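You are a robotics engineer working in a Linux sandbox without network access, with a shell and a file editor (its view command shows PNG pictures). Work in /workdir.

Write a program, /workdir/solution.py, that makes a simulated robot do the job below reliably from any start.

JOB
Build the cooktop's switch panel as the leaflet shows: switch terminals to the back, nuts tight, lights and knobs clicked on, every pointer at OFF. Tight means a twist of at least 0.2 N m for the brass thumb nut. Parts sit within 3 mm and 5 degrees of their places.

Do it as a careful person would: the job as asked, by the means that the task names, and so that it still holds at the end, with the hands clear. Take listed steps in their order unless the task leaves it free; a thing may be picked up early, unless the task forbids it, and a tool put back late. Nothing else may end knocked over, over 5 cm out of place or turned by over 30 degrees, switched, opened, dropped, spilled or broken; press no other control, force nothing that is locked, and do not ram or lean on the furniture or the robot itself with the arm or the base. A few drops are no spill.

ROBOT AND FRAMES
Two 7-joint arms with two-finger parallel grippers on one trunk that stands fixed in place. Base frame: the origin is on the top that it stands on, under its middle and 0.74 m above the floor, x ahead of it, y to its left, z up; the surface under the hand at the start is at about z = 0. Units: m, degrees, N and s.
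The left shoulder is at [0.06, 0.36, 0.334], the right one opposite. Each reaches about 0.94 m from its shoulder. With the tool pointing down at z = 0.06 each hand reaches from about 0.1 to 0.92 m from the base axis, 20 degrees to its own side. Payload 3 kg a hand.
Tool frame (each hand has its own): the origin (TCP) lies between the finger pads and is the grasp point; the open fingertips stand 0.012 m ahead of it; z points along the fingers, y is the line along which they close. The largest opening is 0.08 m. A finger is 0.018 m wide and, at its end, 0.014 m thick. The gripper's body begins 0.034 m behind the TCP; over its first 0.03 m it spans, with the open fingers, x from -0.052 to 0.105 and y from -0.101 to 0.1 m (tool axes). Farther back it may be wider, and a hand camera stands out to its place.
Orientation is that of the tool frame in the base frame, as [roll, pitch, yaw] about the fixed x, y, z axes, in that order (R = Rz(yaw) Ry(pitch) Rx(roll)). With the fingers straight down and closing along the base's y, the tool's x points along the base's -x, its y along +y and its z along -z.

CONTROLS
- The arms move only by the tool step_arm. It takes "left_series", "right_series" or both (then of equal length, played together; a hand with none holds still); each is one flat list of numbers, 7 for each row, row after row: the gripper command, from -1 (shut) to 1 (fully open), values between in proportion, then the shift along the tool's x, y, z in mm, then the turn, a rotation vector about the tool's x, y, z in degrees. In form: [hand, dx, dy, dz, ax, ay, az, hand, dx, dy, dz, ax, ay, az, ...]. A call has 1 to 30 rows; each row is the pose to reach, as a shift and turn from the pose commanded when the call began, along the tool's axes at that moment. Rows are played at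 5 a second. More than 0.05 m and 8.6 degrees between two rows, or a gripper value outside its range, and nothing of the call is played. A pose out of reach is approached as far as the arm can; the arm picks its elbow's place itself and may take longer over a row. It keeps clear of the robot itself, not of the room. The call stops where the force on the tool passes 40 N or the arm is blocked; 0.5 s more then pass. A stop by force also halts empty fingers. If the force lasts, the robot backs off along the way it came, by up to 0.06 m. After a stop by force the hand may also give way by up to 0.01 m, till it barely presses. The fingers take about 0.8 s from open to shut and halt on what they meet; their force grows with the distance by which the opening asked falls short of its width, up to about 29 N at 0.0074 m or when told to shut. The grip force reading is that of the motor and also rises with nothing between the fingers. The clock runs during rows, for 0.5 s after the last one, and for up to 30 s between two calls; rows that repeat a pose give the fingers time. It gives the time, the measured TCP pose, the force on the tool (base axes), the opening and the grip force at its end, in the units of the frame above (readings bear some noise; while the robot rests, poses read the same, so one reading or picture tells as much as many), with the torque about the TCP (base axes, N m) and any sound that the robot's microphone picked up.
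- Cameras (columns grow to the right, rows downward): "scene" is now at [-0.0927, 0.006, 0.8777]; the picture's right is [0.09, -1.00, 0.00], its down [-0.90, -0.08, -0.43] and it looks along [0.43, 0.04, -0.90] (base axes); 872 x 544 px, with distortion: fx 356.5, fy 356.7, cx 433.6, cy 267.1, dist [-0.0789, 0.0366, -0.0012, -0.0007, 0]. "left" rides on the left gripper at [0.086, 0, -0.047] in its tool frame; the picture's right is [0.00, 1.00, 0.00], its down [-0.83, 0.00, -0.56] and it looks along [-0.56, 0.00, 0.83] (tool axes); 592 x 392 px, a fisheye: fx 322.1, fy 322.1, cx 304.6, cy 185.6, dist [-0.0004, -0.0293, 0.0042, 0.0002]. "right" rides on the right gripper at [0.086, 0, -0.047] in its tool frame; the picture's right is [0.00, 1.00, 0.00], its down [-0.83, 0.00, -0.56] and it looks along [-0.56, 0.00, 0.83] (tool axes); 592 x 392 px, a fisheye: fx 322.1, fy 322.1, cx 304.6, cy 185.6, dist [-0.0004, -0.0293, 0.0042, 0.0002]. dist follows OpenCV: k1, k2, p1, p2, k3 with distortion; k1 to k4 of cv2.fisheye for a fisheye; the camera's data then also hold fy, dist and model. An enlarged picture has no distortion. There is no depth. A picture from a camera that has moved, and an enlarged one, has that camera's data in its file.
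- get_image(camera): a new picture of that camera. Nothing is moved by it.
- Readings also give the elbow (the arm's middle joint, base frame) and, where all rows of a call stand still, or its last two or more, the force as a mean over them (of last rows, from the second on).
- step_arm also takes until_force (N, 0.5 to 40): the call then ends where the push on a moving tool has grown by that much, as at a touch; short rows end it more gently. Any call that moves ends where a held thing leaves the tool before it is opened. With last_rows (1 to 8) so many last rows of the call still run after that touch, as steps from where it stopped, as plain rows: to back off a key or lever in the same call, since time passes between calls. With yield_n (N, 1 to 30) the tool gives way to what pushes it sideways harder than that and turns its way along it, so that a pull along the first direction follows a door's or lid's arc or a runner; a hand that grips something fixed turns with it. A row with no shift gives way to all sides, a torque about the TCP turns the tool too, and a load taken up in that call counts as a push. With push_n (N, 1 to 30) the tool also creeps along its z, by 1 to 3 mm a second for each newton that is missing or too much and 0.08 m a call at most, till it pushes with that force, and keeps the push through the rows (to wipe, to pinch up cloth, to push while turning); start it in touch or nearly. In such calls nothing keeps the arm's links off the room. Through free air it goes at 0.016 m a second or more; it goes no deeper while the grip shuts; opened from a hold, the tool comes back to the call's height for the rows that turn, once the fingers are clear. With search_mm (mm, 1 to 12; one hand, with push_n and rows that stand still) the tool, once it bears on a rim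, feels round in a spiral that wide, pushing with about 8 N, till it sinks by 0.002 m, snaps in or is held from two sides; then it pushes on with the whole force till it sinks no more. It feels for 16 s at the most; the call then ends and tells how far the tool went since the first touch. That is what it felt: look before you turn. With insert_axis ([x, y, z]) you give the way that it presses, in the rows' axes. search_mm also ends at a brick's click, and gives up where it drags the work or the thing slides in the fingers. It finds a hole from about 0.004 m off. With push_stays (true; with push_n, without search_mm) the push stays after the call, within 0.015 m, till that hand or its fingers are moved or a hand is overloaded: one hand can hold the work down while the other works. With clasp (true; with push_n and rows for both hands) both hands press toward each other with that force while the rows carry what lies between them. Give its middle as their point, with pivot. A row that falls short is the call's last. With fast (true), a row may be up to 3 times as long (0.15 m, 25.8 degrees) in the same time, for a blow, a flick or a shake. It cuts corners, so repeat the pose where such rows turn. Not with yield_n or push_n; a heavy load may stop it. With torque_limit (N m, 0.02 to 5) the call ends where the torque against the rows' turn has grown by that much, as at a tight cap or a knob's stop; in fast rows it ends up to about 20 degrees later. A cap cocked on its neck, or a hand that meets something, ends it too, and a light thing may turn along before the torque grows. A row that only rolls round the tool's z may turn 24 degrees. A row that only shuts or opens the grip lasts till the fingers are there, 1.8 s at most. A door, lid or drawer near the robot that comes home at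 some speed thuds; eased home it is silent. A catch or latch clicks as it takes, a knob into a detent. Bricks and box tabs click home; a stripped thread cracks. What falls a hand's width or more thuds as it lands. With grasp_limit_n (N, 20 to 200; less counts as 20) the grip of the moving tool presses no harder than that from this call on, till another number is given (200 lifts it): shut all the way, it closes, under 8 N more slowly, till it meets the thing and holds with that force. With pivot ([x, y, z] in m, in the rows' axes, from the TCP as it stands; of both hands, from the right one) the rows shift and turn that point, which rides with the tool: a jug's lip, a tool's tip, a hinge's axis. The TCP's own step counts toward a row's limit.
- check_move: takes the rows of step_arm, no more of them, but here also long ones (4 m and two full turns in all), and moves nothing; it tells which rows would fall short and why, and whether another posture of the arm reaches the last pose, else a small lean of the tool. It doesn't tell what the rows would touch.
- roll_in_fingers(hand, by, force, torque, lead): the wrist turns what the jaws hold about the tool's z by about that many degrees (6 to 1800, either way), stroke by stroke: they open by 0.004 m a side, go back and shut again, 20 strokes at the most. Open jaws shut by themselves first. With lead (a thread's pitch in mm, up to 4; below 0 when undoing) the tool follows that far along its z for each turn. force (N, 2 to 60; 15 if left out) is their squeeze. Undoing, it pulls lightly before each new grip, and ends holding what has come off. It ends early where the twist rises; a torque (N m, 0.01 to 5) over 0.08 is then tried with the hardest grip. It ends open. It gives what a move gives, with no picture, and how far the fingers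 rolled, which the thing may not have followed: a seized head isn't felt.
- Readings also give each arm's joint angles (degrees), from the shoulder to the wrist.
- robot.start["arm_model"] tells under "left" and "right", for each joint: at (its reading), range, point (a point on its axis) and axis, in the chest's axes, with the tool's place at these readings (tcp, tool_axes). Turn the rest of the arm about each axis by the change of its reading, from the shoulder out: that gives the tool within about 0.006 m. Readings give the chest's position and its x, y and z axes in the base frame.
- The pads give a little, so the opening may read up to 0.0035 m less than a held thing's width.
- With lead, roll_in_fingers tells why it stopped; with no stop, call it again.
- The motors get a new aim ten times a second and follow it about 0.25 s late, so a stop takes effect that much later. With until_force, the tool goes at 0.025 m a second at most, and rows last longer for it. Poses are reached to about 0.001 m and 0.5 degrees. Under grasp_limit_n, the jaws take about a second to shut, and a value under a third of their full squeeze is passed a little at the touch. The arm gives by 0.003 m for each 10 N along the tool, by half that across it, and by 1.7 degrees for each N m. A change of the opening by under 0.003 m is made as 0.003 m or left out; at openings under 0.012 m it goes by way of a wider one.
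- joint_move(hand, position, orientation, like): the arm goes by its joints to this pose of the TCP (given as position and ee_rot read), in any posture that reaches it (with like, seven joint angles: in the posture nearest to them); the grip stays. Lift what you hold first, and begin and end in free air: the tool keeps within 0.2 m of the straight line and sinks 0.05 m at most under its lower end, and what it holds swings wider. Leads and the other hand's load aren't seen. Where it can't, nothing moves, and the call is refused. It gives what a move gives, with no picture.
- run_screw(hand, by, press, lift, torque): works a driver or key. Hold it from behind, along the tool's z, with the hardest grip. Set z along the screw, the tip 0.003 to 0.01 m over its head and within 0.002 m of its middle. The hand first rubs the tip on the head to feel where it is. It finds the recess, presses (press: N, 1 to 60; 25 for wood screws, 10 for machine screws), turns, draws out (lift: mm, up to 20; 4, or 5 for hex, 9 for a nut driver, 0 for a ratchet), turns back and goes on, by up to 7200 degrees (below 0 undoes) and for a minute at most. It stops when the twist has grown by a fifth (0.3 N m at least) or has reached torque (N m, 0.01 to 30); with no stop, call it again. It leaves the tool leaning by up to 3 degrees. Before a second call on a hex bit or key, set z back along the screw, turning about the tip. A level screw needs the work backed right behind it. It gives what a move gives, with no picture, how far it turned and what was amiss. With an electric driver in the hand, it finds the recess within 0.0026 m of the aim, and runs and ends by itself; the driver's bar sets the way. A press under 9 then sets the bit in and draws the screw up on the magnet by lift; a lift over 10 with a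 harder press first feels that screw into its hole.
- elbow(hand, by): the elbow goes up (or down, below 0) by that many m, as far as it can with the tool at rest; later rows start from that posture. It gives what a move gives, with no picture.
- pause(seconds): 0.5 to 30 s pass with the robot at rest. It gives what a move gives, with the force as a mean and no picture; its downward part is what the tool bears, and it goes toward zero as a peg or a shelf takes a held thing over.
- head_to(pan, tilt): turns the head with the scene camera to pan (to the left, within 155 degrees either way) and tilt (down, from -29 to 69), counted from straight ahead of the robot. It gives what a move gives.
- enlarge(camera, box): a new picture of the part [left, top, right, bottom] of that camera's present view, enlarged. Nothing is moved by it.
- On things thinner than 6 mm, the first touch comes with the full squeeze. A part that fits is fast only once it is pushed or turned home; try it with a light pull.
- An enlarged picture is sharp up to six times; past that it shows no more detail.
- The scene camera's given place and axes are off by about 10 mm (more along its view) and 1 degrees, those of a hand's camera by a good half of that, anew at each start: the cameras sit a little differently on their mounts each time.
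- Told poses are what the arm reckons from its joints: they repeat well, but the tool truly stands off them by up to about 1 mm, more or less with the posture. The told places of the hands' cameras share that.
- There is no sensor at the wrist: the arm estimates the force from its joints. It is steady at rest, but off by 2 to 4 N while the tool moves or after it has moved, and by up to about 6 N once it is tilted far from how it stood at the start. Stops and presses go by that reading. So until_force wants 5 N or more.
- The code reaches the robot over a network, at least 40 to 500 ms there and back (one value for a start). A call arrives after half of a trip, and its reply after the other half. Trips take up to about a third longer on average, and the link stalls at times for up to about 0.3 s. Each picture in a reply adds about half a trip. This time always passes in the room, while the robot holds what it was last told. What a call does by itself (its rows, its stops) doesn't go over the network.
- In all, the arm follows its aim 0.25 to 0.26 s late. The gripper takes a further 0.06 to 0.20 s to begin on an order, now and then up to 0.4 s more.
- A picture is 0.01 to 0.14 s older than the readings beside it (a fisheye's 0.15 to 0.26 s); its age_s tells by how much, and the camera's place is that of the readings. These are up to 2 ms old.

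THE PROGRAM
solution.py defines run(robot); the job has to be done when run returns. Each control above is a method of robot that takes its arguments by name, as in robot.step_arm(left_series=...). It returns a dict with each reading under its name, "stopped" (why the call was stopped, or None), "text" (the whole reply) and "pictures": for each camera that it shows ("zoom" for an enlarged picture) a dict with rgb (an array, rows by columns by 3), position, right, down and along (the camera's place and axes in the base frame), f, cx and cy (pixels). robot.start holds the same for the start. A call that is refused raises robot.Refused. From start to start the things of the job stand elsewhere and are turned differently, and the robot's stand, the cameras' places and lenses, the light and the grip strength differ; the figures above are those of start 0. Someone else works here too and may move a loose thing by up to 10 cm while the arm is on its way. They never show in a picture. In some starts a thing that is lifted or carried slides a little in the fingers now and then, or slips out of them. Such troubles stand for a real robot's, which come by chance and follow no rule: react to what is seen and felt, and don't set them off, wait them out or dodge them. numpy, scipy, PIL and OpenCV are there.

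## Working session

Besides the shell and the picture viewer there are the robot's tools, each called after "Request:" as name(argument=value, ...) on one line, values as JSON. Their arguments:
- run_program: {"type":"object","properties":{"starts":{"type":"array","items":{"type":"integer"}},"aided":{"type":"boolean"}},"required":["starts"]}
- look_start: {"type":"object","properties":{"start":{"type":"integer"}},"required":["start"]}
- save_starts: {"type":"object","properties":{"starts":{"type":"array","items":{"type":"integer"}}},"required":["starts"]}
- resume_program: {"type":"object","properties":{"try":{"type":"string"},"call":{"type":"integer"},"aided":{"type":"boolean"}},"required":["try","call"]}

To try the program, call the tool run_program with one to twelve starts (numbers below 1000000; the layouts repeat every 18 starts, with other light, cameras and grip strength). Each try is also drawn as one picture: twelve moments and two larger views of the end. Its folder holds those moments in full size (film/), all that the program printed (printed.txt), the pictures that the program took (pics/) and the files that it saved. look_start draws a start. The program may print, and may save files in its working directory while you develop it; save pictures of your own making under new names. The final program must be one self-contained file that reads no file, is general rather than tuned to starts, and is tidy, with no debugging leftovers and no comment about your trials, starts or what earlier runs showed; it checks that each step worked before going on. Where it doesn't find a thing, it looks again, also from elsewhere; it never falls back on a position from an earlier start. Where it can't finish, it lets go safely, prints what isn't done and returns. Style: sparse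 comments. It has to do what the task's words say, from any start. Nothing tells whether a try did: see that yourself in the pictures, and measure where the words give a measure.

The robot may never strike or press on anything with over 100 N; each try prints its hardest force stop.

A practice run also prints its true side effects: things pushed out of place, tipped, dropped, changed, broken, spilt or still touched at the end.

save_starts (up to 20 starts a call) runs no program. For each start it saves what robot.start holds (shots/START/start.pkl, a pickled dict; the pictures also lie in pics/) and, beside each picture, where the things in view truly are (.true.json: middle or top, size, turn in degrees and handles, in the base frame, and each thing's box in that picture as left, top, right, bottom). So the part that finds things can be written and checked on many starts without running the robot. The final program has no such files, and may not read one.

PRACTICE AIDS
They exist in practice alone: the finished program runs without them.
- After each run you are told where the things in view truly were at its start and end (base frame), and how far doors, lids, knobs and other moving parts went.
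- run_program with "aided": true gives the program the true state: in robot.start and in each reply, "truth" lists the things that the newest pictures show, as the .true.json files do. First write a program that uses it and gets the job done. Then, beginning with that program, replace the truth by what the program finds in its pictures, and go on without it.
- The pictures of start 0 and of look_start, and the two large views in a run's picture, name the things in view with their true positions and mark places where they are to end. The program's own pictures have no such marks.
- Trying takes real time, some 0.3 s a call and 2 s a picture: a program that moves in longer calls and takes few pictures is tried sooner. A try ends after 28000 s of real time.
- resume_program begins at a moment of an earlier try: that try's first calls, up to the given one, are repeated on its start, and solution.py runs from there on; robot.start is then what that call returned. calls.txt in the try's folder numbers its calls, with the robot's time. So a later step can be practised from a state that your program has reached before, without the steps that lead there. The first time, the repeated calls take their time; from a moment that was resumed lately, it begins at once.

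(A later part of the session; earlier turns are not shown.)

```bash
cat /tmp/bash_jobs.1000/26db88dc8897/stdout | tail -40; cat /tmp/bash_jobs.1000/26db88dc8897/stderr | tail; cd /workdir; ls; wc -l dev/*.py
```

```text
1 y136 swL119 swL64 swL57 swL94 plL69 nuL84 nuL25 liL66 liL114 riR60 riR22 riR40 riL66 knR62 knR22 knR22 (no knob) 21s
0 y36 swR66 swL63 swR66 swR74 plR70 nuR36 nuL65 li*L7 li*L34 riL47 riL33 riR62 riR99 knR20 knR21 knR22 (no knob) 25s
2 y-465 swL79 swR94 swR172 swR56 plR76 nuR80 nuR17 liR91 li*R8 riR80 riR79 riR77 riR81 knR84 knR87 kn*R7 (no knob) 25s
4 y36 swR64 swR83 swR24 sw*L122(20s) plL21 nuL82 nuR118 liL126 li*L8 riL51 riL33 riL26 riL42 knL30 knL26 knL23 (no knob) 42s
3 y-165 swR68 swR27 swR55 swR74 plR35 nuR21 nuR135 liR21 li*R13 riR25 riR36 riL67 ri*R120(41s) knR22 knR27 knR76 (no knob) 63s
6 y-80 swR76 swR28 swR43 swR48 plR20 nuR22 nuR135 li*R12 li*R11 riR21 riR22 riL74 riL42 knL32 knR62 kn*R8 (no knob) 26s
7 y-265 swL65 swL24 swL27 swL62 plL23 nuR61 nuR138 li*R10 liR92 riR34 riR78 riR96 ri*R59(39s) knR38 knR78 knR118 (no knob) 59s
8 y-265 swL64 swL26 swL27 swL48 plL27 nuR58 nuR80 li*R10 li*R10 riR32 riR82 FAIL:ring@[[178.0, -319.0]](28s) FAIL:ring@[[178.0, -319.0]](27s) knR37 knR76 kn*R6 kn*R43 82s
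5 y-14 swR65 swR43 swR103 swR69 plR23 nuR97 (no nut) li*L28 li*L10 riR59 riR19 ri*L108(114s) ri*L96(64s) knL29 knL42 knR64 kn*R8 203s
9 y-164 swR71 swR26 swR56 sw*R16(24s) plR35 nuR20 nuR131 liR22 li*R11 riR22 riL66 riR195 riR183 knR23 knR86 kn*R6 (no knob) 52s
10 y-364 swL64 swL27 swL69 swR111 plR102 nuR72 nuR74 li*R10 li*R38 riR78 riR81 riR80 (no ring) knR82 knR84 knR85 knR86 23s
11 y-385 swL65 swL33 swL143 swR95 plR80 nuR76 nuR96 li*R13 li*R7 riR78 riR79 riR80 riR80 knR83 knR84 knR86 (no knob) 28s
13 y-165 swL63 swL23 swL63 swL35 plL23 nuR114 (no nut) li*R10 liR88 riR22 riR32 riR131 ri*L133(43s) knR63 knR25 knR64 knR87 62s
12 y20 swL66 swL62 swR114 swR47 plR23 nuR26 nuL77 li*L8 FAIL:orange light@[[510.0, 96.0]](0s) riL27 riL24 riR59 ri*L60(72s) knL26 knL23 kn*L41 (no knob) 99s
15 y-465 swL81 swR121 sw*L34(24s) swR166 plR76 nuR79 nuR15 li*R10 li*R8 riR79 riR82 riR100 riR118 knR83 knR83 knR75 (no knob) 50s
14 y-180 swL63 swL20 swL36 swL75 plL23 nuR58 nuR140 liR79 liR86 riR22 riR90 ri*R59(62s) ri*L141(37s) knR58 knR33 knR81 (no knob) 115s
16 y8 swR65 swL67 swR80 swR77 plR22 nuR80 nuR100 liR48 li*L78 riL24 riL31 riR60 ri*R89(64s) knR21 knR24 knR26 (no knob) 89s
17 y54 swR105 swL62 swR111 swL100 plL21 nuL75 nuL26 li*L20 liL70 riL37 riL30 riR60 ri*R64(70s) knR21 knR21 kn*R9 (no knob) 94s

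real	10m7.877s
user	18m55.537s
sys	0m13.349s
dev
dev_old4
pics
runs
shots
solution.py
start0
    51 dev/ba0.py
    24 dev/ba1.py
    27 dev/body.py
   423 dev/core.py
    50 dev/geo.py
   480 dev/job.py
    34 dev/kin.py
    10 dev/lg.py
    67 dev/lib0.py
    40 dev/m.py
    74 dev/mech.py
    17 dev/mont.py
    14 dev/ov.py
   230 dev/parts.py
   160 dev/plan.py
    12 dev/show.py
   371 dev/sight.py
    11 dev/t_core.py
    37 dev/t_find.py
    21 dev/t_guard.py
    33 dev/t_guard2.py
    41 dev/t_guard3.py
    40 dev/t_plan.py
    17 dev/t_scenecal.py
    19 dev/tri.py
    20 dev/tru.py
   186 dev/view.py
    97 dev/wrap.py
  2606 total
```

```bash
cd /workdir; cat dev/core.py
```

```text
"""Builds the cooktop's switch panel.

Lengths are in mm, angles in degrees, poses 4x4 matrices in the base frame.
A part's frame has x to its back, y to its left and z up.
"""
import contextlib
import functools
import itertools

import cv2
import numpy as np
from numpy.linalg import inv, norm
from scipy.optimize import least_squares
from scipy.spatial import cKDTree
from scipy.spatial.transform import Rotation


class Trouble(Exception):
    """A step did not work."""


class Refusal(Trouble):
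    """A move cannot be made."""


# ---------------------------------------------------------------- geometry

def spin(axis, angle):
    a = np.radians(angle)
    k = "xyz".index(axis)
    i, j = (k + 1) % 3, (k + 2) % 3
    m = np.zeros(np.shape(a) + (3, 3))
    m[..., k, k] = 1
    m[..., i, i] = m[..., j, j] = np.cos(a)
    m[..., j, i] = np.sin(a)
    m[..., i, j] = -np.sin(a)
    return m


def pose_of(position, axes):
    pose = np.eye(4)
    pose[:3, :3], pose[:3, 3] = axes, position
    return pose


def shift(x=0.0, y=0.0, z=0.0):
    return pose_of((x, y, z), np.eye(3))


def turn(axis, angle):
    return pose_of((0, 0, 0), spin(axis, angle))


def twist(v):
    return pose_of(v[:3], Rotation.from_rotvec(v[3:], degrees=True).as_matrix())


def untwist(pose):
    return np.r_[pose[:3, 3], Rotation.from_matrix(pose[:3, :3]).as_rotvec(degrees=True)]


def apart(a, b):
    v = untwist(inv(a) @ b)
    return norm(v[:3]), norm(v[3:])


def between(a, b, count):
    v = untwist(inv(a) @ b)
    return [a @ twist(v * (i + 1) / count) for i in range(count)]


def carry(pose, points):
    return np.asarray(points, float) @ pose[:3, :3].T + pose[:3, 3]


def heading(v):
    return np.degrees(np.arctan2(v[1], v[0]))


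def lattice(xs, ys, zs, step=8):
    ticks = [np.linspace(a, b, int(np.ceil((b - a) / step)) + 1) for a, b in (xs, ys, zs)]
    return np.stack(np.meshgrid(*ticks), -1).reshape(-1, 3)


def circle(radius, z, x=0.0, y=0.0, count=24):
    a = np.linspace(0, 2 * np.pi, count, endpoint=False)
    return np.stack([x + radius * np.cos(a), y + radius * np.sin(a), z + 0 * a], 1)


def tilt(pose):
    return np.degrees(np.arccos(np.clip(pose[2, 2], -1, 1)))


def ramp(values, low, high):
    return np.clip((values - low) / (high - low), 0, 1)


def best_of(score, centre, spread, count=600, rounds=4, enough=-np.inf):
    """Random search for the highest score, narrowing round by round."""
    random = np.random.default_rng(0)
    for i in range(rounds):
        trials = centre + np.multiply(spread, 0.4 ** i) * random.uniform(-1, 1, (count, len(centre)))
        trials[0] = centre
        values = score(trials)
        centre = trials[values.argmax()]
        if values.max() < enough:
            break
    return centre, values.max()


DOWN = np.diag([-1.0, 1, -1, 1])


# -------------------------------------------------------------------- arms

def beads(link, a, b, radius, count, guard=8):
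    return [(link, *p, radius, radius + guard) for p in np.linspace(a, b, count)]


LIMITS = np.array([[-164, 164], [-99, 99], [-164, 164], [6, 174], [-164, 164], [-33, 179], [-209, 119]])
UPPER_ARM, FOREARM, WRIST = np.array([[82.5, 0, 316], [-82.5, 0, 384], [-88, 0, 207]])

# Balls that fill an arm: link, centre in the link's frame, radius, and radius as the robot's own guard sees it.
BODY = np.array(
    beads(0, (0, 0, -310), (0, 0, -200), 76, 4, 20) + beads(0, (-70, -22, -300), (-70, 22, -300), 80, 2)
    + beads(1, (0, 0, -160), (0, -70, 0), 60, 5)
    + beads(2, (0, 70, 0), (0, 0, 170), 60, 5) + beads(2, (0, 0, 0), (0, 0, 80), 60, 2)
    + beads(3, (-82, 0, -110), (0, 55, 0), 60, 4) + beads(4, (0, -55, 0), (-82, 0, 110), 60, 4)
    + beads(5, (0, 0, -230), (0, 40, -170), 57, 2) + beads(5, (0, 75, -140), (0, 85, -50), 35, 3)
    + beads(5, (0, 30, 0), (0, 70, 0), 55, 2, 2)
    + beads(6, (0, 0, 0), (-88, 0, -30), 55, 3) + beads(6, (-88, 0, 20), (-88, 0, 65), 47, 2)
    + beads(7, (0, -60, -122), (0, 0, -122), 30, 2) + beads(7, (0, -72, -68), (0, 72, -68), 34, 5)
    + beads(7, (-40, -80, -57), (-40, 80, -57), 14, 7, -7) + beads(7, (50, 0, -85), (91, 0, -58), 17, 2)
    + beads(7, (0, -42, 0), (0, 42, 0), 13, 4, 6))


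def hand_boxes(opening):
    """The hand as boxes in the tool frame: lower and upper corners, and the margin to keep."""
    y = opening / 2
    boxes = [(-9, y, -8, 9, y + 14, 12, 1.5), (-10, y + 2, -34, 10, y + 24, -8, 1),
             (-9, -y - 14, -8, 9, -y, 12, 1.5), (-10, -y - 24, -34, 10, -y - 2, -8, 1),
             (-23, -90, -50, 21, 90, -34.5, 2), (-18, -100, -50, 18, 100, -38, 2), (-52, -102, -100, 33, 102, -46, 3),
             (30, -8, -100, 80, 8, -62, 3), (75, -14, -75, 104, 14, -46, 3)]
    boxes = np.array(boxes)
    return boxes[:, :3], boxes[:, 3:6], boxes[:, 6]


def hand_height(pose, opening):
    """How far the hand's lowest corner is over the bench."""
    low, high, _ = hand_boxes(opening)
    return pose[2, 3] + np.minimum(low * pose[2, :3], high * pose[2, :3]).sum(1).min()


class Arm:
    def __init__(self, side, reply):
        self.side = side
        self.outward = 1 if side == "left" else -1
        self.shoulder = np.array([60, 360 * self.outward, 334.3])
        self.sense = np.array([-self.outward, 1] * 3 + [-self.outward])
        self.body = BODY
        self.read(reply)
        self.aim, self.opening, self.parked, self.retreat = self.pose, 80, False, []

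    def read(self, reply):
        def get(name):
            return np.array(reply[f"{self.side}_{name}"], float)

        self.joints, self.gap = get("joint angles"), get("finger_gap") * 1000
        self.pose = pose_of(get("position") * 1000,
                            Rotation.from_euler("xyz", get("ee_rot"), degrees=True).as_matrix())

    def bear(self, points):
        """Counts these points (tool frame) as part of the hand."""
        self.body = np.vstack([BODY] + [np.r_[7, p, 4, 4] for p in points])

    def links(self, joints):
        q = np.asarray(joints, float) * self.sense
        axes = [spin("z", 0 * q[..., 0])]
        for i, axis in enumerate("zyzyzyz"):
            axes.append(axes[-1] @ spin(axis, q[..., i]))
        shoulder = self.shoulder + 0 * q[..., :3]
        elbow = shoulder + axes[3] @ UPPER_ARM
        wrist = elbow + axes[4] @ FOREARM
        origins = [shoulder] * 3 + [elbow] * 2 + [wrist] * 2 + [wrist + axes[6] @ WRIST]
        return np.stack(origins, -2), np.stack(axes, -3)

    def tool(self, joints):
        origins, axes = self.links(joints)
        return pose_of(origins[7], axes[7])

    def lowest(self, pose):
        hand = self.body[self.body[:, 0] == 7]
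        return (carry(pose, hand[:, 1:4])[:, 2] - hand[:, 4]).min()

    def balls(self, joints):
        origins, axes = self.links(joints)
        link = self.body[:, 0].astype(int)
        return origins[..., link, :] + (axes[..., link, :, :] @ self.body[:, 1:4, None])[..., 0]

    def solve(self, pose):
        """All postures that reach a pose, in steps of the last joint."""
        q7 = np.arange(LIMITS[6, 0] + 3, LIMITS[6, 1] - 2, 2.5) * self.sense[6]
        r6 = pose[:3, :3] @ spin("z", -q7)
        v6 = np.einsum("nji,nj->ni", r6, self.shoulder - pose[:3, 3] + r6 @ WRIST)
        a, b = norm(UPPER_ARM), norm(FOREARM)
        found = []
        with np.errstate(invalid="ignore"):
            q4 = np.degrees(np.arccos(((v6 ** 2).sum(1) - a * a - b * b) / (2 * a * b))
                            + np.arctan2(UPPER_ARM[0], UPPER_ARM[2]) - np.arctan2(FOREARM[0], FOREARM[2]))
            v4 = -FOREARM - spin("y", -q4) @ UPPER_ARM
            for s, t in itertools.product((1, -1), repeat=2):
                q6 = np.degrees(s * np.arccos(v4[:, 2] / np.hypot(v6[:, 0], v6[:, 2]))
                                - np.arctan2(v6[:, 0], v6[:, 2]))
                q5 = heading(v4.T) - heading(np.einsum("nij,nj->in", spin("y", q6), v6))
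                r3 = r6 @ spin("y", -q6) @ spin("z", -q5) @ spin("y", -q4)
                q1, q3 = heading(t * r3[:, :, 2].T), heading(t * r3[:, 2].T * [[-1], [1], [0]])
                q = np.stack([q1, t * np.degrees(np.arccos(r3[:, 2, 2])), q3, q4, q5, q6], 1)
                found.append(np.c_[(q + 180) % 360 - 180, q7] * self.sense)
        found = np.vstack(found)
        return found[((found > LIMITS[:, 0] + 1.5) & (found < LIMITS[:, 1] - 1.5)).all(1)]


def strain(joints):
    """How awkward postures are."""
    room = np.minimum(joints - LIMITS[:, 0], LIMITS[:, 1] - joints)
    return (np.maximum(np.array([15, 15, 15, 8, 15, 10, 20]) - room, 0).sum(1) * 3
            + abs(joints) @ [0.05, 0, 0.25, 0, 0.3, 0, 0] + np.maximum(80 - joints[:, 3], 0))


def gaps(a, a_radii, b, b_radii):
    d = (a ** 2).sum(-1)[..., :, None] + (b ** 2).sum(-1)[..., None, :] - 2 * a @ np.swapaxes(b, -1, -2)
    return (np.sqrt(np.maximum(d, 0)) - a_radii[:, None] - b_radii).min((-1, -2))


# ------------------------------------------------------------------ motion

POLE = np.array(beads(0, (0, 0, 0), (-93, 0, 880), 26, 30) + beads(0, (0, 0, 10), (0, 0, 30), 46, 2)
                + beads(0, (0, 0, 103), (68, 0, 103), 16, 5))
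TRUNK = np.array(beads(0, (0, 0, 0), (0, 0, 300), 8, 12) + beads(0, (0, 0, 334), (0, 0, 334), 40, 1))
TRAVEL_FLOOR = 82


class Motion:
    """Moves the arms, clear of each other and of the known surroundings."""

    def __init__(self, robot):
        self.robot = robot
        self.arms = [Arm(side, robot.start) for side in ("left", "right")]
        self.walls = cKDTree([[0, 0, -1000]])
        self.random = np.random.default_rng(0)
        self.stopped, self.snapped, self.barred = "", False, []

    def other(self, arm):
        return self.arms[arm is self.arms[0]]

    def call(self, control, **args):
        try:
            reply = getattr(self.robot, control)(**args)
        except self.robot.Refused as refusal:
            raise Refusal(f"{control} was refused: {refusal}") from None
        if "left_position" in reply:
            for arm in self.arms:
                arm.read(reply)
        self.stopped = reply.get("stopped") or ""
        if "left the tool" in self.stopped:
            for arm in self.arms:
                arm.aim = arm.pose
            raise Trouble("a part slipped out of the fingers")
        self.snapped |= "snap" in reply["text"].partition("heard:")[2]
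        return reply

    def slack(self, arm, joints, floor=None, beside=None, reaching=False):
        """The clearance of each posture, less the margins; a reaching hand is checked elsewhere."""
        other = self.other(arm)
        at, link, radii, guard = arm.balls(joints), arm.body[:, 0], arm.body[:, 4], arm.body[:, 5]
        inner, outer, moving, hand = link <= 2, link >= 5, link >= 2, link == 7
        low, exposed = at[..., 2] - radii, moving & ~(hand & reaching)
        extra = 0 if floor is None else 8
        slack = [gaps(at[:, outer], guard[outer], at[:, inner], guard[inner]) - 2,
                 gaps(at[:, moving], guard[moving], other.balls(other.joints if beside is None else beside),
                      other.body[:, 5]) - (2 if reaching else 22) - extra,
                 gaps(at[:, moving], radii[moving], POLE[:, 1:4], POLE[:, 4]) - 12 - extra,
                 gaps(at[:, moving], guard[moving], TRUNK[:, 1:4], TRUNK[:, 4]) - 2 - extra,
                 (self.walls.query(at[:, exposed], distance_upper_bound=130)[0] - radii[exposed]).min(1) - 14 - extra,
                 low[:, moving & ~hand].min(1) - 45]
        if floor is not None:
            slack.append(low[:, moving].min(1) - floor)
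        return np.min(slack, 0)

    def postures(self, arm, poses, beside=None):
        """The cost and first posture of the easiest way to follow poses; None if there is none."""
        costs = last = None
        for pose in poses[::-1]:
            joints = arm.solve(pose)
            cost = strain(joints)
            if last is not None and len(joints):
                change = abs(joints[:, None] - last).max(2)
                cost += (costs + 0.5 * change + np.where(change > 45, np.inf, 0)).min(1)
            best = [i for i in np.argsort(cost)[:70] if np.isfinite(cost[i])]
            if not best:
                return None
            slack = self.slack(arm, joints[best], beside=beside, reaching=pose is not poses[0])
            if slack.max() < 0:
                return None
            last, costs = joints[best][slack >= 0], (cost[best] + 2 * np.maximum(15 - slack, 0))[slack >= 0]
        costs = costs / len(poses) + 0.05 * abs(last - arm.joints).max(1)
        for way in self.barred:
            if way.arm is arm and apart(way.poses[-1], poses[-1])[0] < 40:
                alike = abs(last - way.joints) < 15
                costs += 30 * alike[:, :6].all(1) + np.where(alike.all(1), np.inf, 0)
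        return (costs.min(), last[costs.argmin()]) if np.isfinite(costs.min()) else None

    def route(self, arm, goal):
        ends = np.array([arm.joints, goal])
        excused = np.minimum(self.slack(arm, ends, TRAVEL_FLOOR), 0) - 2

        def free(a, b):
            joints = np.linspace(a, b, int(abs(a - b).max() / 2.5) + 2)
            least = np.minimum((excused + 0.4 * abs(joints[:, None] - ends).max(2)).min(1), 0)
            return (self.slack(arm, joints, TRAVEL_FLOOR) >= least).all()

        if free(*ends):
            return [goal]
        trees = [[[ends[0]]], [[ends[1]]]]
        for i in range(1500):
            via = ends[0] + self.random.choice([0, 1, self.random.random()]) * (ends[1] - ends[0])
            via += self.random.normal([0, -8, 0, -12, 0, 10, 0], 6 + i / 12)
            via = np.clip(via, LIMITS[:, 0] + 6, LIMITS[:, 1] - 6)
            if arm.tool(via)[2, 3] > 500 + i / 3 or self.slack(arm, via[None], TRAVEL_FLOOR)[0] < 10:
                continue
            joined = []
            for tree in trees:
                path = min(tree, key=lambda p: norm(p[-1] - via))
                if free(path[-1], via):
                    tree.append(path + [via])
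                    joined.append(path)
            if len(joined) == 2:
                path, short = joined[0] + [via] + joined[1][::-1], [0]
                while short[-1] < len(path) - 1:
                    k = short[-1]
                    short.append(next(j for j in range(len(path) - 1, k, -1) if j == k + 1 or free(path[k], path[j])))
                return [path[k] for k in short[1:]]
        raise Refusal(f"no clear way for the {arm.side} arm")

    def swing(self, arm, goal, pose=None, depth=0):
        """One joint move, halved while it is refused or the tool would stray from the straight line."""
        way = arm.links(np.linspace(arm.joints, goal, 21))[0][:, 7]
        stray = norm(way - np.linspace(way[0], way[-1], 21), axis=1).max()
        pose = arm.tool(goal) if pose is None else pose
        reply = None
        if depth == 3 or (stray < 130 and way[:, 2].min() > way[[0, -1], 2].min() - 30):
            angles = Rotation.from_matrix(pose[:3, :3]).as_euler("xyz", degrees=True)
            try:
                reply = self.call("joint_move", hand=arm.side, position=(pose[:3, 3] / 1000).tolist(),
                                  orientation=angles.tolist(), like=goal.tolist())
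            except Refusal:
                if depth == 3:
                    raise
        if reply is None:
            self.swing(arm, (arm.joints + goal) / 2, None, depth + 1)
            return self.swing(arm, goal, pose, depth + 1)
        arm.aim = pose
        if reply["stopped"] or apart(arm.pose, pose)[0] > 4:
            arm.aim = arm.pose
            raise Trouble(f"the {arm.side} arm was stopped on its way: {reply['stopped']}")

    def travel(self, arm, goal, pose=None):
        arm.parked = False
        for attempt in range(3):
            routes = [self.route(arm, goal)]
            routes += [self.route(arm, goal) for _ in range(3) if len(routes[0]) > 1]
            try:
                for via in min(routes, key=lambda route: norm(np.diff([arm.joints, *route], axis=0), axis=1).sum()):
                    self.swing(arm, via, pose if via is goal else None)
                return
            except Refusal:
                if attempt == 2 or (attempt and len(routes) == 1):
                    raise

    def series(self, arm, poses):
        rows = np.array([np.r_[arm.opening / 40 - 1, untwist(inv(arm.aim) @ pose)] for pose in poses])
        for last, row in zip(rows[:, 4:], rows[1:, 4:]):
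            if norm(row - last) > 200:
                row *= 1 - 360 / norm(row)
        return {f"{arm.side}_series": rows.ravel().tolist()}

    def reachable(self, arm, poses):
        return "fall short" not in self.call("check_move", **self.series(arm, poses))["text"]

    def glide(self, arm, *goals, speed=120, **options):
        """Straight moves through the goals; True if the last one was reached."""
        poses = [arm.aim]
        for goal in goals:
            length, angle = apart(poses[-1], goal)
            poses += between(poses[-1], goal, int(max(length * 5, angle * 75) / speed) + 1)
        for i in range(1, len(poses), 30):
            rows = poses[i:i + 30]
            reply = self.call("step_arm", **self.series(arm, rows), **options)
            length, angle = apart(arm.pose, rows[-1])
            if reply["stopped"] or length > 3 or angle > 2.5:
                arm.aim = arm.pose
                return False
            arm.aim = rows[-1]
        return True

    def grip(self, arm, opening):
        if opening != arm.opening:
            arm.opening = opening
            self.call("step_arm", **self.series(arm, [arm.aim]))

    def withdraw(self, arm):
        """Takes the hand back the way it came, up to where it can travel."""
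        points, arm.retreat = [pose[:3, 3] for pose in arm.retreat], []
        if points:
            points[0] = np.r_[arm.aim[:2, 3], max(points[0][2], arm.aim[2, 3])]
            self.glide(arm, *[pose_of(point, arm.aim[:3, :3]) for point in points], speed=100)
        if arm.lowest(arm.aim) < TRAVEL_FLOOR:
            self.glide(arm, shift(z=TRAVEL_FLOOR + 8 - arm.lowest(arm.aim)) @ arm.aim, speed=100)

    def press(self, arm, force, rows=3, **options):
        reply = self.call("step_arm", **self.series(arm, [arm.aim] * rows), push_n=force, **options)
        arm.aim = arm.pose
        return reply["text"]
```

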